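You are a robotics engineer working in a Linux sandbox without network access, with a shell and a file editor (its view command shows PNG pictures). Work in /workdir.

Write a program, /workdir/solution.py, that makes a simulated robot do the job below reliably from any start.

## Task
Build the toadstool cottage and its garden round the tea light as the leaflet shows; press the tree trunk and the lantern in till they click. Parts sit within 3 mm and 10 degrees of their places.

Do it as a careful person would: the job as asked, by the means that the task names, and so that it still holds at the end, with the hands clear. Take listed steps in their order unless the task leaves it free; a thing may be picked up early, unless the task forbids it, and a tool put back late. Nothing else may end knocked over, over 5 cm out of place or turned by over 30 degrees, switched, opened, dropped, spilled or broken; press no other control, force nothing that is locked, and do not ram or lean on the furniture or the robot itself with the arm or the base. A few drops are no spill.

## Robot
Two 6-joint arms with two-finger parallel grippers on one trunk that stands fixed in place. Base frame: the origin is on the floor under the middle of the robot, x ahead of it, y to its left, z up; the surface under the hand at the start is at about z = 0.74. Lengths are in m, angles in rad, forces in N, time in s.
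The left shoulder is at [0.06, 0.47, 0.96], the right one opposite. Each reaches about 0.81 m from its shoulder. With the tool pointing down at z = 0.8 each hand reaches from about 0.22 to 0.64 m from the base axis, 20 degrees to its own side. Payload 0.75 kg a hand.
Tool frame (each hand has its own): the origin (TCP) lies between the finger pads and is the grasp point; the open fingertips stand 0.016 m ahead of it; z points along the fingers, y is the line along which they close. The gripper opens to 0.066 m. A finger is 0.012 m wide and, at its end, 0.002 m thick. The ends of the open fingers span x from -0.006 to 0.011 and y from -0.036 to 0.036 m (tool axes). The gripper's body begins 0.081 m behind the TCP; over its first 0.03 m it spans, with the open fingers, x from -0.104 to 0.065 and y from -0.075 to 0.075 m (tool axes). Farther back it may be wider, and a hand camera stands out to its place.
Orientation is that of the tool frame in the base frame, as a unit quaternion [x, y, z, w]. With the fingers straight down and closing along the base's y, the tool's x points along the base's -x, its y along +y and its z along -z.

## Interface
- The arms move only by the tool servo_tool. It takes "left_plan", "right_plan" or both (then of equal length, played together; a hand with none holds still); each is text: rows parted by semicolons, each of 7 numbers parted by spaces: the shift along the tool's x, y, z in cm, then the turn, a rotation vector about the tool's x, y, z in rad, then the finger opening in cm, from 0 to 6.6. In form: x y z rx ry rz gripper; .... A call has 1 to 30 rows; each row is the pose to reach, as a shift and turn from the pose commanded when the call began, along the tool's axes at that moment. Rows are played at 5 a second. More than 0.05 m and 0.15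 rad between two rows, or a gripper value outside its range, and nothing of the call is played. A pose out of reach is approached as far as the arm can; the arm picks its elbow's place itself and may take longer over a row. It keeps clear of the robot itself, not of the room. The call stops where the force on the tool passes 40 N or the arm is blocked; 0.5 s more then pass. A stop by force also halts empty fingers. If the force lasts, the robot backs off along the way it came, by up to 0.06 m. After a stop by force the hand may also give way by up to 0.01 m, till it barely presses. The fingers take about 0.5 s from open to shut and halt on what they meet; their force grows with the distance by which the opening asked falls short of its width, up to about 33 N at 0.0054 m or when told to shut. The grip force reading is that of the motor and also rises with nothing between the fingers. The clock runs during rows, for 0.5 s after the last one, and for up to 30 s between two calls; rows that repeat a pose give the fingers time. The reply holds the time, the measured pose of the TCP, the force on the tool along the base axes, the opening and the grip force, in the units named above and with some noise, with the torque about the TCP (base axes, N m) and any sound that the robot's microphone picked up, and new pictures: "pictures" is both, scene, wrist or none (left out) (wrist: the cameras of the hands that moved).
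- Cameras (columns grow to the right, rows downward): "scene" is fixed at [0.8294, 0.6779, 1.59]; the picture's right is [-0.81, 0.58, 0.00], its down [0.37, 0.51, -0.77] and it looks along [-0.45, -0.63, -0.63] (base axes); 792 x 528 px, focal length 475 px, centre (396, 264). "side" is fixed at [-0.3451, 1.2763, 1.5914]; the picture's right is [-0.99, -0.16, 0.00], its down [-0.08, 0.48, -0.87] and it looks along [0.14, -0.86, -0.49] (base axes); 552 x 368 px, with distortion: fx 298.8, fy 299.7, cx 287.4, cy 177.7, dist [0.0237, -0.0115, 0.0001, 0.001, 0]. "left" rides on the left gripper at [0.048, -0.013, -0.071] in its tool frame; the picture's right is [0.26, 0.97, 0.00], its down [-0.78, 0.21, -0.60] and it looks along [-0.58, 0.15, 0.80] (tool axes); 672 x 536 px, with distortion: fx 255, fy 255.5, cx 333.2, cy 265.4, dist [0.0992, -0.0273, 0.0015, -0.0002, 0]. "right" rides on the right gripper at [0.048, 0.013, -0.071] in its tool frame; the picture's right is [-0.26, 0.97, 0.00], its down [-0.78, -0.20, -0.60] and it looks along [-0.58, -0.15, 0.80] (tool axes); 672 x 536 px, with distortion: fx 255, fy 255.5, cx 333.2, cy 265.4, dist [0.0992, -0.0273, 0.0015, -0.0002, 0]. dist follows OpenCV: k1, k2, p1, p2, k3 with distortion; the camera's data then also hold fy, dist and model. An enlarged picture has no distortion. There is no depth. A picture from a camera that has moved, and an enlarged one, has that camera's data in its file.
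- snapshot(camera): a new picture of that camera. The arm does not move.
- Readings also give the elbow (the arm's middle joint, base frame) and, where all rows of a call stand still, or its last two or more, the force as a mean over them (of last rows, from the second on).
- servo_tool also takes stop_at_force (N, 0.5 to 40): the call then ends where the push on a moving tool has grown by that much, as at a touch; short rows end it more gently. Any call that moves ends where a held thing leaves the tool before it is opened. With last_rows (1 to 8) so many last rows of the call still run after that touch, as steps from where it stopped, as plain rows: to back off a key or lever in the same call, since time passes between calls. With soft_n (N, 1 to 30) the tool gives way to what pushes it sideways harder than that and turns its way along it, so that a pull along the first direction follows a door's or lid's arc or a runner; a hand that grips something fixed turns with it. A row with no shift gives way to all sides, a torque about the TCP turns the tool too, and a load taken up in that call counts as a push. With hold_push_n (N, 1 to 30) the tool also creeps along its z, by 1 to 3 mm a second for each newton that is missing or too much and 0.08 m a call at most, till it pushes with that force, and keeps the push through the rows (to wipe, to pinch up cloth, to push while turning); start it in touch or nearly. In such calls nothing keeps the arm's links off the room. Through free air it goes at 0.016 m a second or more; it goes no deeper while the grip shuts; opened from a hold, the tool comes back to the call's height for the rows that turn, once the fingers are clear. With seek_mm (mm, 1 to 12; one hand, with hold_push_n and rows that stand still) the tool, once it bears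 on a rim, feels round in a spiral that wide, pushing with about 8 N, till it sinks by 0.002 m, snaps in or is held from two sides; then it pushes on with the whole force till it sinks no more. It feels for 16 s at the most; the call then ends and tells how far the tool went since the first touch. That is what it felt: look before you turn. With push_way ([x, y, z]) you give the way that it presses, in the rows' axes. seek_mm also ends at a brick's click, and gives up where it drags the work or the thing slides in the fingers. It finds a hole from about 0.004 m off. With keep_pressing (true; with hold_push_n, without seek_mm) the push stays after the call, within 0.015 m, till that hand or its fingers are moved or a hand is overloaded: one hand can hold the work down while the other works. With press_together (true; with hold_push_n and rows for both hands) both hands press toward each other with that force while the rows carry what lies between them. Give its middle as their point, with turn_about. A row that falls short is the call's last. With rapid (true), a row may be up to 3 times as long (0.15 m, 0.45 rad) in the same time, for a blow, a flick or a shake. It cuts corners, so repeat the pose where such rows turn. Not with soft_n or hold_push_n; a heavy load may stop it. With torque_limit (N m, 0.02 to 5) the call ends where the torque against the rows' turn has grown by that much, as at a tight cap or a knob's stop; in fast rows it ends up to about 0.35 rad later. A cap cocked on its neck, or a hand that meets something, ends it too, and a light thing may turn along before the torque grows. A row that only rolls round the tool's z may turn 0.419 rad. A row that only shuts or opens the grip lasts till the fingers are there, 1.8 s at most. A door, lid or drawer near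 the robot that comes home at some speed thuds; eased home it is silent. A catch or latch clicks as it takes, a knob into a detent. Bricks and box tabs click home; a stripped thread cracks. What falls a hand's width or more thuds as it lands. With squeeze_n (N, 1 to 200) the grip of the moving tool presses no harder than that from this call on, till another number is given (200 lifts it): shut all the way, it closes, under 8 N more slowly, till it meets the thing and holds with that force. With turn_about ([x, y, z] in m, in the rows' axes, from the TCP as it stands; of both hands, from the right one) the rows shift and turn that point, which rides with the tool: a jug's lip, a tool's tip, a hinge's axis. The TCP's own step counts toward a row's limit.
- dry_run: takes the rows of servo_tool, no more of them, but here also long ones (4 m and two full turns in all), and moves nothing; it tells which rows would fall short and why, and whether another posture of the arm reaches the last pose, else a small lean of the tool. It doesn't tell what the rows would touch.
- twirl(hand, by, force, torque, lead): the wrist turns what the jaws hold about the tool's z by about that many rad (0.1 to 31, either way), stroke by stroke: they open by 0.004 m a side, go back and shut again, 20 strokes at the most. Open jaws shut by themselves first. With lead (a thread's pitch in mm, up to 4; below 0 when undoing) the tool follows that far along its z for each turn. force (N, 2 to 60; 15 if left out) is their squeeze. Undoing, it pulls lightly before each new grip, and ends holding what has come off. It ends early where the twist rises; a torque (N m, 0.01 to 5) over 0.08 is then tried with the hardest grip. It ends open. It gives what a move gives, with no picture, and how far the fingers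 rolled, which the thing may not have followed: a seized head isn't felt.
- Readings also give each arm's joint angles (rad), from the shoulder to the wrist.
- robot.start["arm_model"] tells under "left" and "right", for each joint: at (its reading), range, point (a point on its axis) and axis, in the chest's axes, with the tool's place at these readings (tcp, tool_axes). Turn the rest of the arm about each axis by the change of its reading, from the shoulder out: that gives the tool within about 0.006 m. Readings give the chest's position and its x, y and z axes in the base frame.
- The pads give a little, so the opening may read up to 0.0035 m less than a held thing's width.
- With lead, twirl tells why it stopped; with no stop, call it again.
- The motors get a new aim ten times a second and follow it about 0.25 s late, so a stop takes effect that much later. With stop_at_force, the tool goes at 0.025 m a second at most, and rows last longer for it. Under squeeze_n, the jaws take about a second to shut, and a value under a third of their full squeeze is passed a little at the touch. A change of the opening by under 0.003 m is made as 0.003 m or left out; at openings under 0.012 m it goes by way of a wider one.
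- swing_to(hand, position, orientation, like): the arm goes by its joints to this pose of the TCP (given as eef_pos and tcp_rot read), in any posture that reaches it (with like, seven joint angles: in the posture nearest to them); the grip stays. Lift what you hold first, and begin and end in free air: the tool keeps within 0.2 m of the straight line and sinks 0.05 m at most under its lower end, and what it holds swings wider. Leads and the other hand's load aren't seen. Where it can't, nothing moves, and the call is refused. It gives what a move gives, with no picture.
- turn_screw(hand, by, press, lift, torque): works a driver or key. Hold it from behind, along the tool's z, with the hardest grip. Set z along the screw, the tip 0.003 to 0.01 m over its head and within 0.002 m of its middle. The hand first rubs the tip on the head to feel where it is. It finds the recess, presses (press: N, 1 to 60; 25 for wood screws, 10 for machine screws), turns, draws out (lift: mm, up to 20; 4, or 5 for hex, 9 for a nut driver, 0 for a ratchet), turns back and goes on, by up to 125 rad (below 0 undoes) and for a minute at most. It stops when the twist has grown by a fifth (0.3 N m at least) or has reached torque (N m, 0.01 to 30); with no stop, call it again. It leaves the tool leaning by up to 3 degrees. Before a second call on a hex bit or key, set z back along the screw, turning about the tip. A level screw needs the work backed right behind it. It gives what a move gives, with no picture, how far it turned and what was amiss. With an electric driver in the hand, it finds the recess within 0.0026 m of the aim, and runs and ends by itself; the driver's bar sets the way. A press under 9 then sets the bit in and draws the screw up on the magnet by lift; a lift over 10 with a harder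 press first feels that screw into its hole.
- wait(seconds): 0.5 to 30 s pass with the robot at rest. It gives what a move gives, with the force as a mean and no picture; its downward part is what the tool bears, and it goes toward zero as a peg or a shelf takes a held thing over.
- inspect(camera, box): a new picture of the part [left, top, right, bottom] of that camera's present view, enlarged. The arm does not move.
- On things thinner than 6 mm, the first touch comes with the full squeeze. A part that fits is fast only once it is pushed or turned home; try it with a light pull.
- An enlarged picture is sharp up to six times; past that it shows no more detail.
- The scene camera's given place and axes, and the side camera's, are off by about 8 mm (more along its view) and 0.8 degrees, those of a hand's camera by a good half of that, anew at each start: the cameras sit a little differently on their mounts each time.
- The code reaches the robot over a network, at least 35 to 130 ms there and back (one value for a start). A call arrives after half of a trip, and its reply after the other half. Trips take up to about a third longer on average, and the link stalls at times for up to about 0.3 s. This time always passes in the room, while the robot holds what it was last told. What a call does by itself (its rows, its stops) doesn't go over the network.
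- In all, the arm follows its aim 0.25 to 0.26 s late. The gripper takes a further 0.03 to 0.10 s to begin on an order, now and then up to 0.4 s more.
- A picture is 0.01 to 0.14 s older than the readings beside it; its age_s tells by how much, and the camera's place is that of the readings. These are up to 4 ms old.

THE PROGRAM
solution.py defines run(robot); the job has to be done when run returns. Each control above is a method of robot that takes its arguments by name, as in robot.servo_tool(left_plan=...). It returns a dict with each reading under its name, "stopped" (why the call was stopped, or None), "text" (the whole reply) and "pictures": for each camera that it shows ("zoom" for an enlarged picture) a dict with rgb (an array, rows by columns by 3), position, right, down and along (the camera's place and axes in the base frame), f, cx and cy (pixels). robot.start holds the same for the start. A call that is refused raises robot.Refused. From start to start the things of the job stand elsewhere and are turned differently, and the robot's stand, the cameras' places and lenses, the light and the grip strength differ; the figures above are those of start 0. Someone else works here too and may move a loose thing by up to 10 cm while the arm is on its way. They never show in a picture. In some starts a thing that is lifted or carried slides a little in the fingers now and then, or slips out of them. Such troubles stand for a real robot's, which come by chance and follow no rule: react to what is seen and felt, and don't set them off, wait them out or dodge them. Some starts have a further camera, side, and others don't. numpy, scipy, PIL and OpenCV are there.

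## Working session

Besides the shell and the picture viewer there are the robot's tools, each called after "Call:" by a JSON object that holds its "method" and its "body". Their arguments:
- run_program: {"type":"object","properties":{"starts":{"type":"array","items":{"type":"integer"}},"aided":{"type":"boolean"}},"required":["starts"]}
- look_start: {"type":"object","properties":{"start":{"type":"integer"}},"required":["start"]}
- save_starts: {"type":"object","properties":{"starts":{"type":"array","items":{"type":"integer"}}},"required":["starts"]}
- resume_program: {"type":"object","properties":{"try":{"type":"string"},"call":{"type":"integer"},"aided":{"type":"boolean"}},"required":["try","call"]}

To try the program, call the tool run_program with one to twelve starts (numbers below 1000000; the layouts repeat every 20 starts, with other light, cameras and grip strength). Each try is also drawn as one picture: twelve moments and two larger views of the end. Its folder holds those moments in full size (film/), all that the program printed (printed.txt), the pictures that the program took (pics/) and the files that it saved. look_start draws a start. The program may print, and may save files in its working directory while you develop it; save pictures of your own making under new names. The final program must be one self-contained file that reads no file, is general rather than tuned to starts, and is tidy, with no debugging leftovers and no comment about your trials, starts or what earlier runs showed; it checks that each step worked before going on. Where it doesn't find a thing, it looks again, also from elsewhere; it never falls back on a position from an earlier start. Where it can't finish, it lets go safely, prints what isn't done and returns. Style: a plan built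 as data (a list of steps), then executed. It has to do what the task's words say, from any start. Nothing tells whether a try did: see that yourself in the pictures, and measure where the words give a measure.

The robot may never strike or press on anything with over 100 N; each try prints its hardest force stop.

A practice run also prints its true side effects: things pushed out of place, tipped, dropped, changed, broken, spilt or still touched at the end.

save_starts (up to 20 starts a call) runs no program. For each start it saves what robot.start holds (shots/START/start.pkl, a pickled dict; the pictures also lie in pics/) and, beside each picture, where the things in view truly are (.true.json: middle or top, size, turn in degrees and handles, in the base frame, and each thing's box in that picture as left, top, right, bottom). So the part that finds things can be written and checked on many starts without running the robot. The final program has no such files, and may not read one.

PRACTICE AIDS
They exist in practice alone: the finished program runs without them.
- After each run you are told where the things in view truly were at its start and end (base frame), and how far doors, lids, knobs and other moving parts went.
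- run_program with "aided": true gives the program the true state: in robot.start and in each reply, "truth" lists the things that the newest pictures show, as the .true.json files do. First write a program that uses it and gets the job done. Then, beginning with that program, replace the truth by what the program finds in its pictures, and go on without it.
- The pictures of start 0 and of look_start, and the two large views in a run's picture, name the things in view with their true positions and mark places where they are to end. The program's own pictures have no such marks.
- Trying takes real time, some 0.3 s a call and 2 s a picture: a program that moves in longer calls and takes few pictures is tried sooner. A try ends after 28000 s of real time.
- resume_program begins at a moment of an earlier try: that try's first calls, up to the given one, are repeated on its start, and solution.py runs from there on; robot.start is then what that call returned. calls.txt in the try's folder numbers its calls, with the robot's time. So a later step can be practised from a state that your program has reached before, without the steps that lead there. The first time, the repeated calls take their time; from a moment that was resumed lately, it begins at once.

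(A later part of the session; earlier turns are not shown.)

```bash
cd /workdir && for s in 3 4 11 13; do echo "--- $s"; sed -n '/===== 10 trunk/,$p' runs/022_start$s/printed.txt | grep -E "PLACE|press|heard|height|Once|Looking|fingers " | sed -e 's/ lag.*//' -e 's/ M \[[^]]*\]//' -e "s/{'heard.*//" -e 's/ q \[.*//' | awk '/Once more, as the trunk has not/{print; exit} {print}' | tail -13 | cut -c1-110; done; grep -h "SEATED spot" runs/022*/printed.txt | cut -d' ' -f4- | head -30; grep -l "lack \['wall" runs/023*/printed.txt; sed -n 1,75p src/c_view.py
```

```text
--- 3
[660]     height 14.4 aside 0.22 turn 0.5
[664]     height 7.7 aside 0.21 turn 0.9
[668]     height 1.3 aside 0.80 turn 0.9
[670]   press [ 0.01  0.   -3.87] F [-1.55 -1.46  4.73] moved [0.  0.1 0. ]
[671]   press [ 0.02  0.01 -7.75] F [-0.98 -0.54  6.8 ] moved [ 0.03 -0.01 -0.09]
[672]   TEXT ['heard: snap'] 
[672]   press [  0.03   0.01 -11.62] F [ 1.91  1.95 10.2 ] moved [-0.79 -0.52 -1.4 ]
[673]   press [  0.04   0.01 -15.5 ] F [-0.56 -0.97 10.22] moved [-0.21 -0.27 -1.5 ]
[674]   press [  0.05   0.02 -19.37] F [-0.39 -0.72 13.9 ] moved [-2.19 -2.19 -8.52]
[675]   press [  0.07   0.02 -23.25] F [ 0.16 -0.25 18.66] moved [-0.44 -0.08 -1.11]
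[676]   press [  0.08   0.02 -27.12] F [ 1.4   1.67 23.37] moved [-0.09 -0.12 -0.1 ]
[677]   press [  0.09   0.03 -31.  ] F [-0.01  0.33 27.81] moved [-0.02 -0.12 -0.01]
Once more, as the trunk has not clicked.
--- 4
[667]     height 13.9 aside 0.56 turn 0.1
[671]     height 6.1 aside 0.25 turn 0.3
[675]     height 1.2 aside 0.39 turn 0.2
[677]   press [-0.01  0.   -3.87] F [-2.01 -2.77  5.48] moved [ 0.19 -0.43 -0.11]
[678]   press [-0.03  0.   -7.75] F [-1.96 -2.11  7.29] moved [ 0.12 -0.34 -0.09]
[679]   TEXT ['heard: snap'] 
[679]   press [ -0.04   0.   -11.62] F [-1.93 -1.59 10.54] moved [-0.52 -0.02 -1.13]
[680]   press [ -0.05   0.   -15.5 ] F [ 0.76  2.27 11.84] moved [-0.24 -0.   -1.84]
[681]   press [ -0.07   0.   -19.37] F [ 4.52  5.01 12.66] moved [-2.12 -0.48 -5.5 ]
[682]   press [ -0.08   0.01 -23.25] F [-0.7  -1.67 21.59] moved [-0.36 -0.31 -1.85]
[683]   press [ -0.09   0.01 -27.12] F [ 1.15  3.18 25.18] moved [ 0.01 -0.08 -0.09]
[684]   press [ -0.11   0.01 -31.  ] F [ 2.2   2.81 28.91] moved [ 0.1  -0.09  0.01]
Once more, as the trunk has not clicked.
--- 11
[509]     height 13.9 aside 0.32 turn 0.5
[513]     height 6.0 aside 0.25 turn 0.9
[517]     height 1.3 aside 0.31 turn 0.4
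[519]   press [-0.    0.   -3.87] F [-0.79 -1.18  4.42] moved [0.42 0.43 0.19]
[520]   press [-0.    0.   -7.75] F [-0.65 -0.68  8.06] moved [-0.21 -0.3  -0.3 ]
[521]   TEXT ['heard: snap'] 
[521]   press [ -0.01   0.   -11.62] F [-0.5   0.19  8.15] moved [-0.42 -0.3  -1.1 ]
[522]   press [ -0.01   0.   -15.5 ] F [ 2.35  1.44 11.54] moved [-0.01 -0.1  -0.5 ]
[523]   press [ -0.01   0.   -19.37] F [ 2.07  1.64 13.1 ] moved [-0.86 -1.11 -4.65]
[524]   press [ -0.01   0.   -23.25] F [ 4.25  2.59 14.69] moved [-0.1  -0.59 -3.93]
[525]   press [ -0.01   0.   -27.12] F [ 2.16  1.48 18.66] moved [-0.9  -1.56 -5.23]
[526]   press [ -0.01   0.   -31.  ] F [ 0.42  0.77 24.18] moved [ 0.03 -0.02 -0.17]
Once more, as the trunk has not clicked.
--- 13
[606]     height 14.5 aside 0.54 turn 0.9
[610]     height 3.1 aside 0.83 turn 3.0
[614]     height 1.2 aside 0.91 turn 0.9
[616]   press [ 0.01  0.01 -3.87] F [-0.52 -1.14  5.22] moved [ 0.32  0.13 -0.09]
[617]   press [ 0.03  0.01 -7.75] F [3.5  2.67 8.46] moved [ 0.02  0.01 -0.09]
[618]   press [  0.04   0.02 -11.62] F [-0.29  0.01  8.13] moved [ 0.31 -0.12  0.1 ]
[619]   press [  0.06   0.03 -15.5 ] F [-2.02 -1.54 12.12] moved [-0.86 -0.55 -1.53]
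[620]   TEXT ['heard: snap'] 
[620]   press [  0.07   0.03 -19.37] F [ 0.97  0.38 13.26] moved [-1.39 -1.48 -6.44]
[621]   press [  0.08   0.04 -23.25] F [ 4.46  3.91 16.75] moved [-0.97 -0.87 -4.33]
[622]   press [  0.1    0.04 -27.12] F [ 1.44  0.99 22.57] moved [ 0.1 -0.  -0.1]
[623]   press [  0.11   0.05 -31.  ] F [ 2.01  1.79 31.1 ] moved [ 0.12  0.01 -0.19]
Once more, as the trunk has not clicked.
d( -0.5  -0.2   0.2)mm ( -1.0  -1.9  -0.5)deg
d( -0.3  -0.2   1.0)mm ( -7.2   0.3  -0.2)deg
d(  0.4  -0.2   0.4)mm (  0.6   2.6  -0.3)deg
d( -0.5  -0.2   0.6)mm (  4.6   0.7   0.4)deg
d(  0.7  -0.4   0.6)mm ( -6.0  -1.6   0.9)deg
d( -0.2  -1.2   0.9)mm ( -4.4  -5.5  -2.3)deg
d(  0.2  -0.3   0.5)mm ( -0.2   4.3   0.1)deg
d( -0.1  -0.3   0.4)mm (  2.9  -1.2  -0.6)deg
d(  0.0  -0.6   0.9)mm ( -2.2  -6.4  -1.1)deg
d(  0.4  -0.7   1.4)mm ( -7.3  -0.5   0.3)deg
d(  0.3  -0.6   0.4)mm ( -0.4   3.9   0.2)deg
d( -0.2  -0.5   0.3)mm (  1.7   0.8   0.4)deg
d( -0.1  -1.0   0.9)mm ( -3.1  -4.6  -1.6)deg
d( -0.2  -0.2   0.4)mm (  3.5   0.9   0.5)deg
d(  0.2   0.2   0.5)mm ( -0.0   3.8   0.0)deg
d(  0.2  -0.4   0.3)mm (  2.8   0.3   0.2)deg
d( -0.4  -0.2   0.4)mm ( -0.7  -3.2  -0.4)deg
d(  0.2   0.2   0.4)mm ( -0.1   4.2   0.1)deg
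d(  0.1   0.3   0.5)mm ( -2.9   0.5  -0.3)deg
d( -0.4  -0.1   0.3)mm ( -1.4  -2.1  -0.7)deg
d( -0.0  -0.1   0.4)mm (  4.4  -0.2  -0.1)deg
runs/023_start15/printed.txt

# ---------------------------------------------------------------- pictures
# The world frame lies in the top of the cutting mat, along the lines of its grid.

CELL = 10 * MM


def given_pose(picture):
    axes = np.array([picture["right"], picture["down"], picture["along"]]).T
    return pose(Rotation.from_matrix(axes).as_matrix(), picture["position"])


class View:
    """A picture and the pose T of its camera."""

    def __init__(self, picture, T):
        self.rgb, self.T, self.given = picture["rgb"], T, given_pose(picture)
        self.size = np.array(self.rgb.shape[1::-1])
        self.lens = picture.get("dist")
        self.focal = np.array([picture["f"], picture.get("fy", picture["f"])])
        self.middle = np.array([picture["cx"], picture["cy"]]) - ((0.4, 0.0) if self.lens is None else 0.4)
        self.balance = np.ones(3)       # gains that bring the mat to its usual colour
        self.screens = []               # bodies that hide things in this picture alone: the robot's fingers
        self.tints = ()                 # of the light that may fall on what the picture is taken for
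        self.blurs = {}

    def blurred(self, step):
        """The picture, smooth enough to be sampled every so many pixels."""
        level = int(np.clip(np.round(np.log2(step / 0.7)), 0, 3))
        if level not in self.blurs:
            self.blurs[level] = cv2.GaussianBlur(self.rgb.astype(np.float32), (0, 0), (0.6, 0.9, 1.6, 3.0)[level])
        return self.blurs[level]

    @property
    def eye(self):
        return self.T[:3, 3]

    def pixels(self, seen):
        """Where points in the camera's frame show."""
        depth = np.maximum(seen[..., 2], 1e-4)
        x, y = seen[..., 0] / depth, seen[..., 1] / depth
        if self.lens is not None:
            k1, k2, p1, p2, k3 = self.lens
            r2 = np.minimum(x * x + y * y, 3.2)
            k = 1 + r2 * (k1 + r2 * (k2 + r2 * k3))
            x, y = x * k + 2 * p1 * x * y + p2 * (r2 + 2 * x * x), y * k + p1 * (r2 + 2 * y * y) + 2 * p2 * x * y
        return np.clip(np.stack([x, y], -1) * self.focal + self.middle, -9999, 9999)

    def project(self, points):
        return self.pixels((points - self.eye) @ self.T[:3, :3])

    def shows(self, pixels, margin=2):
        return ((pixels >= margin) & (pixels <= self.size - 1 - margin)).all(-1)

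    def rays(self, pixels):
        flat = (np.reshape(pixels, (-1, 2)) - self.middle) / self.focal
        if self.lens is not None:
            flat = cv2.undistortPointsIter(flat[:, None], np.eye(3), np.array(self.lens), None, None, (3, 30, 1e-7))[:, 0]
        return unit(np.c_[flat, np.ones(len(flat))] @ self.T[:3, :3].T)

    def on_level(self, pixels, z):
        rays = self.rays(pixels)
        return self.eye + rays * ((z - self.eye[2]) / np.minimum(rays[:, 2], -1e-3))[:, None]

    def level_map(self, xs, ys, z):
        """The pixel of each point of a level raster; rows follow xs and columns ys."""
        R = self.T[:3, :3].astype(np.float32)
        seen = (np.float32(xs - self.eye[0])[:, None, None] * R[0] + np.float32(ys - self.eye[1])[:, None] * R[1]
                + np.float32(z - self.eye[2]) * R[2])
        return self.pixels(seen).astype(np.float32)


def sample(image, pixels, method=cv2.INTER_LINEAR):
    return cv2.remap(image, np.asarray(pixels, np.float32), None, method, borderMode=cv2.BORDER_REPLICATE)
```

```bash
cd /workdir && wc -l src/*.py && cat src/h_arm.py
```

```text
    93 src/a_geom.py
   188 src/b_shape.py
   163 src/c_view.py
   168 src/d_parts.py
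   147 src/e_fit.py
   172 src/f_kinematics.py
    26 src/g_hand.py
   229 src/h_arm.py
   246 src/i_world.py
   234 src/j_plan.py
   204 src/k_crew.py
   316 src/l_work.py
  2186 total

# ---------------------------------------------------------------- an arm and its camera

SHOULDER_HEIGHT, MAT_HEIGHT = 0.96, 0.749           # above the floor; the mat's only roughly
ROW_SHIFT, ROW_TURN, MOST_ROWS = 0.04, 0.13, 30
REST = np.array([0.0, -0.3, 1.85, 0.0, 1.4, 0.0])
STIFFNESS = np.array([165.0, 335.0, 335.0, 60.0, 125.0, 60.0])      # of the joints, in N m per rad
STAND_EDGE = 0.128, -0.105      # x and z of the stand's upper front edge from a shoulder, with a margin
PALM_OUTLINE = np.vstack([PALM.points, np.random.default_rng(0).permutation(PALM.wire)[:40]])
FOREARM_SHAPE = Shape([lathe("dark", [(38, -30, 0), (38, 300, 0)], count=8)])


class Mishap(Exception):
    """Something has not gone as planned."""


def sag(angles):
    """How far the joints would hang below their aims without friction."""
    return np.array([0, 0.041, 0.027, 0.15, 0.07, 0]) * levers(angles)


def friction(angles):
    """How far a moving joint trails its aim."""
    return np.array([0.0024, 0, 0.007, 0.0028, 0.0035, 0.0035]) + np.array([0, 0.028, 0, 0, 0, 0]) * levers(angles)


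def clears_stand(angles):
    """Whether the hand keeps off the robot's own stand."""
    T = forward(angles)
    x, z = (T[..., k, :3] @ PALM_OUTLINE.T + T[..., k, 3:] for k in (0, 2))
    return ((x > STAND_EDGE[0]) | (z > STAND_EDGE[1])).all(-1)


def leaning(azimuth, tilt, roll=0.0):
    """The tool's axes when it points down, leaning toward the azimuth, with its camera behind at no roll."""
    return spin(2, azimuth) @ spin(1, -np.asarray(tilt)) @ np.diag([-1.0, 1.0, -1.0]) @ spin(2, roll)


def rows_between(angles):
    """How many rows each step from one set of angles to the next takes."""
    steps = differences(forward(angles[1:]), forward(angles[:-1]))
    return np.maximum(norm(steps[:, :3]) / ROW_TURN, norm(steps[:, 3:]) / ROW_SHIFT)


def eased(path):
    """Rows of angles along a polygon of angles, speeding up and slowing down gently."""
    if len(path) < 2:
        return []
    fine = np.vstack([path[0], *(np.linspace(a, b, 12)[1:] for a, b in zip(path, path[1:]))])
    length = np.r_[0, np.cumsum(rows_between(fine) + 1e-9)]
    count = int(np.ceil(length[-1])) + 2
    speeds = np.minimum(np.minimum(np.arange(1, count + 1), np.arange(count, 0, -1)), 3)
    while length[-1] * speeds.max() / speeds.sum() > 1:
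        speeds = np.insert(speeds, len(speeds) // 2, speeds.max())
    stations = np.cumsum(speeds) / speeds.sum() * length[-1]
    return np.array([np.interp(stations, length, column) for column in fine.T]).T


class Arm:
    def __init__(self, robot, side):
        self.robot, self.side = robot, side
        self.sign = 1 if side == "right" else -1
        self.socket = np.array([0.06, -0.47 * self.sign, SHOULDER_HEIGHT])      # the shoulder as the robot itself reckons
        self.held, self.grip, self.width = None, np.eye(4), 0.0     # the thing in the hand, its pose in the tool's frame
        self.read(robot.start)
        self.aim, self.aim_known, self.span = self.angles.copy(), False, WIDE_OPEN
        self.pull = np.zeros(6)                                     # how far the aims lead the joints against friction
        mount = inverse(shifted(forward(self.angles), self.socket)) @ given_pose(robot.start["pictures"][side])
        self.calibration = Calibration(self.socket - MAT_HEIGHT * UP, mount)
        self.mat_colours = []

    def read(self, reply):
        turned = Rotation.from_quat(reply[self.side + "_tcp_rot"]).as_matrix()
        self.angles = backward(pose(turned, reply[self.side + "_eef_pos"] - self.socket))
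        self.opening = reply[self.side + "_opening"]
        self.force = np.array(reply.get(self.side + "_mean force", reply[self.side + "_ft_force"]))
        self.torque = np.array(reply[self.side + "_ft_torque"])
        self.reply = reply
        if self.held:
            self.held.T = self.tool @ self.grip

    def order(self, control, **arguments):
        """Calls one of the robot's moving controls."""
        try:
            self.read(control(**arguments))
        except self.robot.Refused as refusal:
            raise Mishap(f"a move of the {self.side} arm was refused: {refusal}") from refusal
        trouble = self.reply["stopped"] or ("out of reach" in self.reply["text"] and "a pose is out of reach")
        if trouble:
            self.aim, self.aim_known = self.angles - sag(self.angles), False
            raise Mishap(f"the {self.side} arm was stopped: {trouble}")

    @property
    def tool(self):
        return self.calibration.tool(self.angles)

    @property
    def holds(self):
        """Whether the thing that was taken is still between the fingers."""
        return bool(self.held) and self.opening > min(self.width / 2, 5 * MM)

    def bodies(self, angles=None, opening=None):
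        """The fingers, the palm and the forearm at these readings."""
        angles = self.angles if angles is None else angles
        _, axes, points = chain(angles)
        forearm = self.calibration.shoulder @ pose(shortest_turn(UP, axes[3]), points[2])
        return [*hand(self.calibration.tool(angles), self.opening if opening is None else opening), Body(FOREARM_SHAPE, forearm)]

    def swing(self, aim):
        """Goes by the joints to an aim that is given outright, after which the arm's aim is known again."""
        T, a = shifted(forward(aim), self.socket), aim
        self.order(self.robot.swing_to, hand=self.side, position=T[:3, 3].tolist(),
                   orientation=Rotation.from_matrix(T[:3, :3]).as_quat().tolist(),
                   like=[self.sign * a[0], a[1], 0.0, a[2], self.sign * a[3], a[4], self.sign * a[5]])
        self.aim, self.aim_known = np.array(aim), True

    def play(self, aims, span=None, **options):
        """Plays rows of aims, with the fingers asked to this span."""
        aims = np.vstack([self.aim, *aims])
        if np.isnan(aims).any():
            raise Mishap("a pose is out of reach")
        aims = np.vstack([np.linspace(a, b, int(rows / 1.08) + 2)[1:] for a, b, rows in zip(aims, aims[1:], rows_between(aims))])
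        self.span = self.span if span is None else span
        for first in range(0, len(aims), MOST_ROWS):
            part, last = aims[first:first + MOST_ROWS], first + MOST_ROWS >= len(aims)
            steps = differences(inverse(forward(self.aim)) @ forward(part), np.eye(4))
            rows = np.c_[steps[:, 3:] * 100, steps[:, :3], np.full(len(part), self.span * 100)]
            plan = "; ".join(" ".join(f"{v:.5f}" for v in row) for row in rows)
            self.order(self.robot.servo_tool, **{self.side + "_plan": plan}, **options if last else {})
            for aim, limit in zip(part, friction(part)):
                self.aim, self.pull = aim, np.clip(self.pull + aim - self.aim, -limit, limit)

    def glide(self, shifts, point):
        """Aims that shift a point which rides with the tool, while the commanded turn stays as it is."""
        local, lag = apply(inverse(self.tool), point), self.aim - self.angles
        T = np.tile(forward(self.aim), (len(shifts), 1, 1))
        for _ in range(3):
            tools = self.calibration.tool(backward(T) - lag)
            T[:, :3, 3] += (point + shifts - tools[:, :3, :3] @ local - tools[:, :3, 3]) @ self.calibration.shoulder[:3, :3]
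        return backward(T)

    def heading(self, angles, shift):
        """How the joints turn from these readings when the tool is shifted."""
        tool = self.calibration.tool(angles)
        return self.calibration.angles(shifted(tool, shift)) - self.calibration.angles(tool)

    def aim_for(self, angles, axis):
        """The aim that brings the arm to these readings when it comes down the axis."""
        return angles - sag(angles) + friction(angles) * np.sign(self.heading(angles, -MM * axis))

    def approach(self, aim, axis):
        """Rows that come down the axis to an aim from beyond the joints' friction, which then holds them back alike each time."""
        back = 20 * self.heading(aim, MM * axis)
        back = np.sign(back) * np.maximum(np.abs(back), 2 * friction(aim) + (0.007, 0.016, 0.012, 0, 0, 0))
        wrists = chain(np.array([aim, aim + back]))[2][:, -1]
        shares = [1, 1, 1, 0.75, 0.52, 0.35, 0.22, 0.12, 0.05, 0, 0, 0]
        return backward(np.array([shifted(forward(aim), (wrists[1] - wrists[0]) * share) for share in shares]))

    def correct(self, step, point, axis):
        """Comes down the axis anew, turned about the point and shifted by the step."""
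        if step[:3].any():
            goal = pose(turn(step[:3]), point + step[3:]) @ shifted(self.tool, -point)
            aim = self.aim + self.calibration.angles(goal) - self.calibration.angles(self.tool)
        else:
            aim = self.glide(step[None, 3:], point)[0]
        self.play(self.approach(aim, axis), pictures="wrist")

    def slide(self, shift, point, pace=2 * MM, **options):
        """Goes straight by the shift; gives the part of it that the point has fallen short by."""
        before, count = inverse(self.tool), int(norm(shift) / pace) + 1
        shares = np.minimum(np.arange(1, count + 3) / count, 1)
        aims = self.glide(np.outer(shares, shift), point)
        take_up = np.clip((aims[-1] - self.aim) / 0.003, -1, 1) * friction(self.aim) - self.pull
        self.play(aims + take_up * (abs(take_up[1]) > 0.008), **options)
        return point + shift - apply(self.tool @ before, point)

    def press(self, force, point):
        """Loads each joint so that the tool, which is in touch, presses at the point with this force and no other."""
        T, axes, points = chain(self.angles)
        wanted = np.cross(axes, apply(T @ inverse(self.tool), point) - points) @ force
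        present = -np.cross(axes, T[:3, 3] - points) @ self.force - axes @ self.torque
        self.play(self.aim + np.outer([0.35, 0.7, 1, 1, 1], 0.85 * (wanted - present) / STIFFNESS))

    def look(self):
        """A picture from the hand, located by the grid as far as that shows."""
        if self.side not in self.reply["pictures"] or self.reply is self.robot.start:
            self.play([self.aim], pictures="wrist")
        picture = self.reply["pictures"].pop(self.side)
        expected, covariance = self.calibration.expect(self.angles)
        view = self.view = View(picture, expected)
        view.angles, view.opening, view.sighting = self.angles, self.opening, None
        doubt = np.sqrt(np.diag(covariance))
        found = fit_grid(view, (3 * doubt[:3].max() + 0.01, 3 * doubt[5] + 2 * MM))
        if found:
            view.sighting = Sighting(self.angles, *found[:2])
            self.calibration.learn(view.sighting)
            self.mat_colours.append(found[2])
        return self.locate(view)

    def foresee(self, tool):
        """The view, without a picture of its own, that the camera would have with the tool at this pose."""
        view = View(self.robot.start["pictures"][self.side], tool @ self.calibration.mount)
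        view.screens = fingers(tool, self.opening)
        return view

    def locate(self, view):
        """Gives the view the pose that the grid and the calibration agree on."""
        view.T, covariance = self.calibration.expect(view.angles)
        if view.sighting and view.sighting.placed:
            information, miss = view.sighting.information, difference(view.sighting.T, view.T)
            view.T = nudged(view.T, np.linalg.solve(np.linalg.inv(covariance) + information, information @ miss))
        if self.mat_colours:
            view.balance = MAT_COLOUR / np.median(self.mat_colours[:20], axis=0)
        view.tool = view.T @ inverse(self.calibration.mount)
        view.screens = fingers(view.tool, view.opening)
        return view

    def enlarge(self, points, border=1.25):
        """An enlarged picture round these points, from where the last picture was taken."""
        view = self.view
        pixels = view.project(np.reshape(points, (-1, 3)))
        middle, extent = (pixels.min(0) + pixels.max(0)) / 2, np.ptp(pixels, axis=0) * border
        size = view.size * np.clip((extent / view.size).max(), 1 / 6, 1)
        corner = np.clip(middle - size / 2, 0, view.size - size)
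        box = np.r_[corner, corner + size].round().astype(int).tolist()
        picture = self.robot.inspect(camera=self.side, box=box)["pictures"]["zoom"]
        close = View(picture, view.T @ inverse(view.given) @ given_pose(picture))
        close.balance, close.screens = view.balance, view.screens
        return close
```

```bash
cd /workdir && cat src/l_work.py
```

```text
# ---------------------------------------------------------------- taking and placing

SQUEEZE, FULL_SQUEEZE, CLICK_FORCE = 20, 200, 31
# How far a thing may be turned and shifted from where it is expected.
UNSEEN, IN_HAND, STEADY = (15 * DEG, 2 * MM), (6 * DEG, 2 * MM), (0.7 * DEG, 0.7 * MM)
SEATED, TOLERATED = (8 * DEG, 2.3 * MM), (10 * DEG, 3 * MM)
ROUNDS = 16


class Surprise(Mishap):
    """A closer look has shown a thing to lie otherwise than it was planned for."""


def sideways(shift, axis):
    return shift - axis * (shift @ axis)


def damped(step):
    """A correction that takes small misses for what they mostly are: the motors' chance."""
    return np.r_[step[:3], step[3:] - np.clip(0.35 * step[3:], -0.3 * MM, 0.3 * MM)]


class Handler(Crew):
    def study(self, arm, thing, hold, doubt):
        """Adds a close look to what is known of a loose thing."""
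        views = self.look(arm, corners(thing))
        self.measure(thing, views, doubt, thing.views)
        thing.views = thing.views[-6:] + views[1:]
        if thing.strays(hold.pose.T, 7 * DEG, 3 * MM):
            raise Surprise(f"the {thing.name} lies otherwise than it seemed")

    def line_up(self, arm, goal, axis):
        """Brings the point between the fingertips to the goal, as the camera sees it; gives where it has got to."""
        for attempt in range(8):
            pad = arm.view.tool @ pose(p=PAD)
            step = difference(goal, pad)
            step[:3] *= norm(step[:3]) > (1.5 + 0.5 * attempt) * DEG
            if not step[:3].any() and norm(sideways(step[3:], axis)) < (0.7 + 0.1 * attempt) * MM and norm(step[3:]) < 5 * MM:
                return pad[:3, 3]
            arm.correct(damped(step), pad[:3, 3], axis)
            arm.look()
        raise Mishap(f"the {arm.side} hand can't be lined up")

    def pick(self, arm, thing, hold):
        grasp, axis = inverse(thing.T) @ hold.tool, hold.pose.axis
        rise = axis * ((corners(thing) @ axis).max() - (corners(*fingers(hold.tool, hold.opening)) @ axis).min() + 6 * MM)
        self.park(self.other(arm))
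        self.watch(arm, thing, arm.foresee(shifted(hold.tool, rise)))
        self.study(arm, thing, hold, UNSEEN)
        self.travel(arm, shifted(thing.T @ grasp, rise + 2 * MM * axis), axis, span=hold.opening, pictures="wrist")
        self.study(arm, thing, hold, UNSEEN)
        for _ in range(3):
            goal = thing.T @ grasp @ pose(p=PAD)
            pad = self.line_up(arm, shifted(goal, rise), axis)
            arm.slide(goal[:3, 3] - pad, pad, 4 * MM, pictures="wrist")
            self.measure(thing, self.look(arm, corners(thing)), (1 * DEG, 0.7 * MM))
            if norm(apply(arm.view.tool, PAD) - apply(thing.T @ grasp, PAD)) < 2.6 * MM:
                break
            arm.slide(rise, pad, 4 * MM, pictures="wrist")
            arm.look()
        else:
            raise Mishap(f"the fingers don't get round the {thing.name}")
        grip, thing.views = inverse(arm.view.tool) @ thing.T, []
        arm.play([arm.aim] * 3, span=0, squeeze_n=SQUEEZE)
        if not -4.5 * MM < arm.opening - hold.width < 3 * MM:
            arm.play([arm.aim] * 3, span=hold.opening)
            raise Mishap(f"the fingers have not closed on the {thing.name}")
        arm.held, arm.grip, arm.width = thing, grip, arm.opening
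        arm.slide(axis * 35 * MM, thing.centre, 4 * MM, pictures="wrist")
        self.check_grip(arm, self.look(arm, corners(thing)), (3 * DEG, 1.5 * MM))

    def check_grip(self, arm, views, doubt=IN_HAND):
        arm.held.T = arm.view.tool @ arm.grip
        self.measure(arm.held, views, doubt)
        arm.grip = inverse(arm.view.tool) @ arm.held.T

    def hold_for(self, arm, poses):
        """How the hand can bring what it holds to one of these poses."""
        grasps = Grasps(arm.held.shape, [(inverse(arm.grip), min(arm.opening + 1.5 * MM, WIDE_OPEN - 8 * MM), 0.0)])
        grasps.fitting[0] = True
        leg = best_leg([Station(self.world, arm, arm.held, grasps, poses)])
        if not leg.holds:
            raise NoWay(f"the {arm.held.name} can't be put there as it is held")
        return leg.holds[0]

    def let_go(self, arm, hold):
        thing, arm.held = arm.held, None
        arm.play([arm.aim] * 3, span=hold.opening)
        arm.slide(hold.pose.axis * 25 * MM, thing.centre, 4 * MM, pictures="wrist")

    def put_down(self, arm, poses):
        thing, hold = arm.held, self.hold_for(arm, poses)
        self.park(self.other(arm))
        self.travel(arm, shifted(hold.tool, 10 * MM * UP), pictures="wrist")
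        with suppress(Mishap):
            self.check_grip(arm, self.look(arm, corners(thing)))
        lowest = corners(thing, *fingers(arm.tool, arm.opening))[:, 2].min()
        arm.slide(-UP * (lowest + 1 * MM), thing.centre)
        self.let_go(arm, hold)
        thing.T = shifted(thing.T, -UP * corners(thing)[:, 2].min())


class Fitting:
    """Brings the part in an arm's hand into its seat, while the other arm's camera watches."""

    def __init__(self, crew, arm, step, hold):
        self.crew, self.arm, self.step, self.hold = crew, arm, step, hold
        self.part, self.host = arm.held, crew.world.named(step.host)[0]
        self.seat, self.planned = inverse(self.host.T) @ hold.pose.T, arm.grip

    @property
    def goal(self):
        return self.part.kind.nearest(self.host.T @ self.seat, self.part.T)

    @property
    def axis(self):
        return self.goal[:3, 2]

    @property
    def foot(self):
        return self.part.T[:3, 3]

    @property
    def height(self):
        return (self.foot - self.goal[:3, 3]) @ self.axis

    def sight(self):
        """Measures the host and the part from both hands."""
        crew, points = self.crew, corners(self.part, Body(self.part.shape, self.goal))
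        own, other = crew.look(self.arm, points), crew.look(crew.other(self.arm), points)
        crew.measure(self.host, own + other, STEADY)
        crew.anchor(own, self.host)
        crew.anchor(other, self.host)
        if self.arm.held:
            crew.check_grip(self.arm, own + other)
        else:
            crew.measure(self.part, own + other, IN_HAND)

    def arrive(self):
        crew, arm, hold = self.crew, self.arm, self.hold
        crew.park(crew.other(arm))
        crew.travel(arm, shifted(hold.tool, self.axis * (hold.pose.run + 7 * MM)), self.axis)
        swept = [body for rise in (0, hold.pose.run + 30 * MM) for body in hand(shifted(hold.tool, self.axis * rise), hold.opening)]
        crew.watch(crew.other(arm), self.part, arm.foresee(arm.tool), swept)
        self.sight()

    def enter(self):
        """Lines the part up over the mouth of its seat and lowers it, till it has gone in."""
        depth = self.step.depth
        for attempt in range(14):
            if self.part.strays(self.arm.view.tool @ self.planned, 9 * DEG, 3 * MM):
                raise Mishap(f"the {self.part.name} has shifted in the fingers")
            miss = difference(shifted(self.goal, self.axis * (depth + 3 * MM)), self.part.T)
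            miss[:3] *= norm(miss[:3]) > (1.5 + 0.25 * attempt) * DEG
            aside = sideways(miss[3:], self.axis)
            if self.height < depth - 2 * MM and norm(aside) < 2.5 * MM:
                return
            if miss[:3].any() or norm(aside) > (0.55 + 0.05 * attempt) * MM or self.height < depth + 0.7 * MM:
                dither = sideways(self.crew.random.normal(size=3), self.axis) * max(attempt - 6, 0) * 0.15 * MM
                self.arm.correct(damped(miss) + np.r_[0, 0, 0, dither], self.foot, self.axis)
            else:
                self.arm.slide(self.axis * (depth - 4.5 * MM - self.height), self.foot, pictures="wrist")
            self.sight()
        raise Mishap(f"the {self.part.name} doesn't go into its seat")

    def push(self, most):
        """Presses along the axis with a growing force, till there is a click or the force is reached; then eases off."""
        arm, lag, clicked = self.arm, self.arm.aim - self.arm.angles, False
        for force in np.linspace(0, most, int(most / 4) + 2)[1:]:
            arm.press(-self.axis * force, self.foot)
            clicked = "click" in arm.reply["text"]
            if clicked:
                break
        arm.play([*eased([arm.aim, arm.angles + lag]), arm.angles + lag])
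        return clicked

    def lower(self):
        """Takes the part down as far as the fingers may go."""
        drop = self.hold.pose.drop
        if self.height > drop + 0.5 * MM:
            self.arm.slide(self.axis * (drop - 1.5 * MM - self.height), self.foot, pictures="wrist")
            self.sight()
        if self.step.click:
            self.arm.play([self.arm.aim] * 2, squeeze_n=FULL_SQUEEZE)
            if not self.push(CLICK_FORCE):
                raise Mishap(f"the {self.part.name} has not clicked")
        elif self.height > drop + 1.5 * MM:
            self.push(8)

    def poke(self):
        """Presses on a part that has stuck on its way, with the fingers closed so far that they bear on its top."""
        arm, span = self.arm, max(self.hold.width - 8 * MM, 0)
        rises = np.arange(-25, 30) * MM
        clear = [room(fingers(shifted(arm.tool, self.axis * rise), span), [self.part], MM) > 0 for rise in rises]
        touch = rises[max((k for k, free in enumerate(clear) if not free), default=0)]
        arm.slide(self.axis * max(touch + 4 * MM, 0), self.foot)
        arm.play([arm.aim] * 3, span=span)
        arm.slide(self.axis * (min(touch, -4 * MM) - min(self.height, self.hold.pose.drop)), self.foot)
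        self.push(6)
        arm.slide(self.axis * 20 * MM, self.foot, 4 * MM, pictures="wrist")
        self.sight()

    def run(self):
        arm, part = self.arm, self.part
        self.arrive()
        try:
            self.enter()
            self.lower()
        except Mishap:
            with suppress(Mishap):
                arm.slide(self.axis * (max(self.step.depth - self.height, 0) + 12 * MM), self.foot, 4 * MM)
            raise
        held_at = part.T
        self.crew.let_go(arm, self.hold)
        part.T = self.goal
        try:
            self.sight()
        except Mishap:
            part.T = held_at
            self.sight()
        if part.strays(self.goal, *SEATED) and 0 < self.height < self.step.depth - 2 * MM:
            self.poke()
        if part.strays(self.goal, *SEATED):
            raise Mishap(f"the {part.name} is not in its seat")
        part.T, part.host = part.kind.nearest(part.T, self.host.T @ self.seat), self.host


class Builder(Handler):
    def host_of(self, step):
        """The thing that takes the step's parts, if it is ready for them."""
        return next((thing for thing in self.world.named(step.host) if thing.host or thing.name == "base"), None)

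    def lacking(self, step):
        return len(step.seats) - sum(bool(part.host) for part in self.world.named(step.part))

    def vacancies(self, step):
        if not self.host_of(step):
            raise Mishap(f"the {step.host} has not been found")
        taken = [part.T[:3, 3] for part in self.world.named(step.part) if part.host]
        return [T for T in self.host_of(step).T @ step.seats if all(norm(place - T[:3, 3]) > 8 * MM for place in taken)]

    def take_stock(self, plan):
        """Counts as built just those parts that sit in their seats."""
        for step in plan:
            host = self.host_of(step)
            for part in self.world.named(step.part):
                limits = TOLERATED if part.host else SEATED
                sits = host and not all(part.strays(host.T @ T, *limits) for T in step.seats)
                part.host = host if sits and (part.host or not step.click) else None

    def fetch(self, step, poses):
        """Takes a loose part of the step into a hand that can bring it to one of the poses, and gives that arm."""
        for _ in range(6):
            loose = sorted((part for part in self.world.named(step.part) if not part.host), key=lambda part: -abs(part.centre[1]))
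            routes = ((part, best_route(self.world, self.arms, part, poses)[0]) for part in loose)
            part, route = next(((part, route) for part, route in routes if route), (None, None))
            if not route:
                raise Mishap(f"there is no way to take the {step.part} to its place" if loose else f"the {step.part} has not been found")
            with suppress(Surprise):
                self.pick(route[0].arm, part, route[0].holds[0])
                if len(route) == 1:
                    return route[0].arm
                self.put_down(route[0].arm, [route[0].holds[1].pose])
        raise Mishap(f"the {step.part} can't be taken in the right way")

    def build(self, step):
        """Puts one more of the step's parts in."""
        poses = seat_poses(step, self.vacancies(step))
        arm = self.fetch(step, poses)
        for tries_left in (2, 1, 0):
            try:
                return Fitting(self, arm, step, self.hold_for(arm, poses)).run()
            except Mishap as mishap:
                if not (tries_left and arm.holds) or isinstance(mishap, NoWay):
                    raise
                print(f"Once more, as {mishap}.")

    def recover(self):
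        """Gets both hands empty and clear."""
        for arm in self.arms:
            if arm.holds:
                as_held = [tuple(-arm.held.T[2, :3]), tuple(arm.grip[2, :3])]
                self.put_down(arm, layovers(self.world, arm.held, arm.held.kind.layovers)
                              + layovers(self.world, arm.held, as_held, 8 * MM, 8.0))
            arm.held = None
        for arm in sorted(self.arms, key=lambda arm: -arm.tool[2, 3]):
            try:
                self.park(arm)
            except NoWay:
                arm.swing(REST)

    def work(self, plan):
        """Looks over the mat and builds what is lacking, till a look shows that nothing is."""
        for _ in range(ROUNDS):
            try:
                self.recover()
                self.survey()
                self.take_stock(plan)
                if not any(map(self.lacking, plan)):
                    return
                for step in plan:
                    while self.lacking(step):
                        self.build(step)
            except Mishap as mishap:
                print(f"Looking anew, as {mishap}.")
        with suppress(Mishap):
            self.recover()


def run(robot):
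    builder = Builder(robot)
    builder.work(PLAN)
    undone = [step.part for step in PLAN if builder.lacking(step)]
    print(f"Not done: {', '.join(undone)}." if undone else "The cottage and its garden are built.")
```

```bash
cd /workdir && cat src/j_plan.py
```

```text
# ---------------------------------------------------------------- what goes where

@dataclass
class Step:
    part: str
    host: str               # the thing that takes the part
    seats: list             # a pose in the host's frame for each such part
    depth: float            # how far it slides along its own axis to get there
    drop: float = 0.0       # how far above its seat it may be let go
    click: bool = False


def seat(x, y, z, yaw=0.0):
    return pose(rot_z(yaw), np.array([x, y, z]) * MM)


SPOT_SEATS = [pose(rot_z(k * 90 * DEG)) @ seat(26.5, 0, 25.6) @ pose(rot_y(SPOT_LEAN)) @ seat(0, 0, -10.8) for k in range(4)]
WINDOW_SEATS = [seat(0, y, 22, 90 * DEG) for y in (-24.55, 24.55)]
FENCE_SEATS = [seat(*place, LAWN_TOP - 9.3, yaw) for place, yaw in FENCE_PLACES]

PLAN = [
    Step("tea light", "base", [seat(*PLINTH, LAWN_TOP)], 6 * MM),
    Step("wall", "base", [seat(*PLINTH, LAWN_TOP)], 7 * MM, 2 * MM),
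    Step("door", "wall", [seat(-24.55, 0, 6.4, 180 * DEG)], 43.6 * MM, 21 * MM),
    Step("window", "wall", WINDOW_SEATS, 28 * MM, 15 * MM),
    Step("roof", "wall", [seat(0, 0, 43.1)], 7 * MM),
    Step("spot", "roof", SPOT_SEATS, 10.8 * MM, 3 * MM),
    Step("trunk", "base", [seat(*TREE_HOLE, LAWN_TOP - 11)], 11 * MM, click=True),
    Step("large tier", "trunk", [seat(0, 0, 30.9)], 42 * MM, 18 * MM),
    Step("medium tier", "trunk", [seat(0, 0, 46.6)], 26.2 * MM, 12 * MM),
    Step("small tier", "trunk", [seat(0, 0, 61.6)], 11.2 * MM, 3 * MM),
    Step("fence", "base", FENCE_SEATS, 9.3 * MM, 3 * MM),
    Step("lantern", "base", [seat(*LANTERN_HOLE, LAWN_TOP - 11.15)], 11.15 * MM, click=True),
]


# ---------------------------------------------------------------- choosing grips

class Grasps:
    """Poses of the tool in a thing's frame, with the width between the fingers and a cost."""

    def __init__(self, shape, entries):
        self.shape = shape
        self.T, self.width, self.cost = (np.array(column) for column in zip(*entries))
        self.fitting = {}

    def fits(self, i):
        """Whether the shut fingers meet the thing with their tips first."""
        if i not in self.fitting:
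            thing = Body(self.shape, np.eye(4))
            self.fitting[i] = min(body.gap(thing, MM) for body in hand(self.T[i], self.width[i])) > -0.8 * MM
        return self.fitting[i]


@cache
def grasps_of(name):
    entries = []
    for point, axis, width, cost in KINDS[name].grips:
        for side in (1, -1) if KINDS[name].turns == 1 else (1,):
            y = side * np.array(axis, float)
            for angle in np.arange(0, 360, 7.5) * DEG:
                z = turn(y * angle) @ -UP
                R = np.c_[np.cross(y, z), y, z]
                entries.append((pose(R, np.array(point) * MM - R @ PAD), width * MM, cost))
    return Grasps(KINDS[name].shape, entries)


def strain(angles):
    """What a posture costs: little in the middle of the arm's reach, infinite where it won't do."""
    stretch, roll, pitch = angles[..., 2], np.abs(angles[..., 3]), angles[..., 4]
    fine = ((angles > LOWEST + 0.12) & (angles < HIGHEST - 0.12)).all(-1) & (stretch > 0.55) & (pitch > 0.25) & (roll < 2.1)
    fine &= clears_stand(angles)
    cost = 3 * np.maximum(1.15 - stretch, 0) ** 2 + 8 * np.maximum(0.6 - pitch, 0) ** 2 + 0.15 * roll ** 2 + 0.03 * angles[..., 5] ** 2
    return np.where(fine, cost, np.inf)


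def headroom(world, tools, opening):
    """The heights of the fingers and of the palm above the mat or the table, for an array of tool poses."""
    tips = FINGER.points + np.multiply.outer(opening, (0, 0.5, 0))[..., None, :]
    heights = []
    for local in (np.concatenate([tips, tips * (1, -1, 1)], -2), PALM.points):
        points = local @ np.swapaxes(tools[:, :3, :3], 1, 2) + tools[:, None, :3, 3]
        heights.append((points[..., 2] - world.floor(points)).min(1))
    return heights


def room(bodies, obstacles, limit):
    return min([body.gap(other, limit) for body in bodies for other in obstacles], default=limit)


@dataclass
class Pose:
    """A pose at which a thing is taken or let go, so far above where it rests."""
    T: np.ndarray
    axis: np.ndarray        # along which it comes and goes
    run: float = 0.0        # how far along the axis the hand has to find its way
    drop: float = 0.0
    cost: float = 0.0


class Station:
    """What each grasp costs an arm for a thing at one of several poses; room round the hand is checked on demand."""

    def __init__(self, world, arm, thing, grasps, poses):
        self.world, self.arm, self.thing, self.grasps = world, arm, thing, grasps
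        turns = [pose(rot_z(2 * np.pi * k / thing.kind.turns)) for k in range(thing.kind.turns)]
        self.poses = [replace(entry, T=entry.T @ T) for entry in poses for T in turns]
        self.tools = np.array([shifted(entry.T, entry.axis * entry.drop) for entry in self.poses])[:, None] @ grasps.T
        self.costs, self.openings = np.full(self.tools.shape[:2], np.inf), {}
        s, i = np.nonzero((self.tools[..., 2, 2] < -0.3) & (np.abs(self.tools[..., 2, 1]) < 0.5))
        if len(s):
            tools = self.tools[s, i]
            tips, palm = headroom(world, tools, grasps.width[i] + 8 * MM)
            cost = strain(arm.calibration.angles(tools)) + 1.2 * (1 + tools[:, 2, 2]) ** 2 * 4 + 4 * tools[:, 2, 1] ** 2
            cost += np.clip(1 - tips / (3 * MM), 0, 1) ** 2 + np.clip(1 - palm / 0.025, 0, 1) ** 2
            cost += np.array([entry.cost for entry in self.poses])[s]
            self.costs[s, i] = np.where((tips > 0.5 * MM) & (palm > 6 * MM), cost, np.inf)

    def check(self, s, i):
        """Chooses how far the fingers open, and adds the cost of the room that this leaves."""
        entry, tool, width = self.poses[s], self.tools[s, i], self.grasps.width[i]
        self.openings[s, i], best = None, 0.0
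        if self.grasps.fits(i):
            thing, obstacles = Body(self.thing.shape, entry.T), self.world.around(tool[:3, 3], 0.16, [self.thing])
            rises = np.arange(0, entry.run + 24 * MM, 7 * MM)
            for play in (11 * MM, 6.5 * MM):
                opening = min(max(width + play, 13 * MM), WIDE_OPEN)
                least = min(1.0, (opening - width) / (9 * MM))
                for rise in rises:
                    *tips, palm = hand(shifted(tool, entry.axis * rise), opening)
                    shut = fingers(shifted(tool, entry.axis * rise), width) if rise < 8 * MM and entry.run else []
                    wanted = 4 * MM + min(rise / 5, 2.5 * MM)
                    least = min(least, room(tips + shut, obstacles, wanted) / wanted, room(tips, [thing], 3 * MM) / (3 * MM))
                    if least > max(best, 0.3) and rise in (rises[0], rises[-1]):
                        least = min(least, room([palm], [*obstacles, thing], 0.018) / 0.018)
                    if least <= max(best, 0.3):
                        break
                if least > max(best, 0.3):
                    self.openings[s, i], best = opening, least
                if best > 0.72:
                    break
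        else:
            self.costs[:, i] = np.inf
        self.costs[s, i] += 5 * (1 - best) ** 2 if best else np.inf


@dataclass
class Hold:
    pose: Pose
    tool: np.ndarray
    width: float
    opening: float


@dataclass
class Leg:
    """One grasp that takes a thing through some stations."""
    cost: float
    arm: Arm = None
    holds: list = ()


def cost_of(leg):
    return leg.cost


def best_leg(stations, limit=np.inf):
    grasps = stations[0].grasps
    for _ in range(1500):
        totals = grasps.cost + sum(station.costs.min(0) for station in stations)
        i = totals.argmin()
        if not totals[i] < limit:
            break
        chosen = [(station, station.costs[:, i].argmin()) for station in stations]
        unchecked = [(station, s) for station, s in chosen if (s, i) not in station.openings]
        if not unchecked:
            holds = [Hold(station.poses[s], station.tools[s, i], grasps.width[i], station.openings[s, i]) for station, s in chosen]
            return Leg(totals[i], stations[0].arm, holds)
        station, s = unchecked[-1]
        station.check(s, i)
    return Leg(np.inf)


def seat_poses(step, seats):
    drops = np.linspace(0, step.drop, int(np.ceil(step.drop / (3 * MM))) + 1)
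    return [Pose(T, T[:3, 2], step.depth - drop, drop, drop / 0.012) for T in seats for drop in drops]


def free_places(world, thing):
    """A few places on the mat where there is room to put a thing down and take it anew."""
    xs, ys = (np.arange(low + 0.05, high - 0.05, 0.015) for low, high in world.mat.T)
    places = np.array([(x, y, 0.005) for x in xs for y in ys])
    others = [other for other in world.things if other is not thing]
    free = np.min([other.shape.distance(apply(inverse(other.T), places)) for other in others], axis=0) - thing.shape.radius
    merit = np.minimum(free, 0.045) - 0.06 * np.abs(places[:, 0] - 0.38)
    return [places[(merit - 0.15 * np.abs(places[:, 1] - y)).argmax()] * (1, 1, 0) for y in (0.0, 0.14, -0.14)]


def layovers(world, thing, rests, drop=MM, cost=1.5):
    """Poses in which a thing may be put down on the mat, with one of these directions of its own pointing down."""
    poses, kind = [], thing.kind
    for place in free_places(world, thing):
        for rest in rests:
            for yaw in np.arange(0, 360 / kind.turns if rest == FOOT else 360, 30) * DEG:
                R = rot_z(yaw) @ shortest_turn(rest, -UP)
                T = pose(R, [*(place - R @ kind.shape.centre)[:2], -(kind.shape.points @ R[2]).min()])
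                poses.append(Pose(T, UP, MM, drop, cost))
    return poses


def best_route(world, arms, thing, goals, limit=np.inf):
    """The legs that take a thing from where it lies to one of the goals, by way of a layover if that is easier."""
    grasps = grasps_of(thing.name)
    starts = [Station(world, arm, thing, grasps, [Pose(thing.T, UP)]) for arm in arms]
    ends = [Station(world, arm, thing, grasps, goals) for arm in arms]
    route, cost = [], limit
    for pair in zip(starts, ends):
        leg = best_leg(pair, cost)
        route, cost = ([leg], leg.cost) if leg.cost < cost else (route, cost)
    firsts, lasts = ([best_leg([station], cost).cost for station in stations] for stations in (starts, ends))
    if cost < min(firsts) + min(lasts) + 4:
        return route, cost
    options = []
    for layover in layovers(world, thing, thing.kind.layovers):
        middles = [Station(world, arm, thing, grasps, [layover]) for arm in arms]
        pairs = list(zip(starts, middles)), list(zip(middles, ends))
        options.append((sum(min((grasps.cost + a.costs.min(0) + b.costs.min(0)).min() for a, b in side) for side in pairs), pairs))
    for bound, pairs in sorted(options, key=lambda option: option[0])[:12]:
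        if bound < cost - 0.3:
            legs = [min((best_leg(pair, cost) for pair in side), key=cost_of) for side in pairs]
            route, cost = min((route, cost), (legs, sum(map(cost_of, legs))), key=lambda option: option[1])
    return route, cost
```

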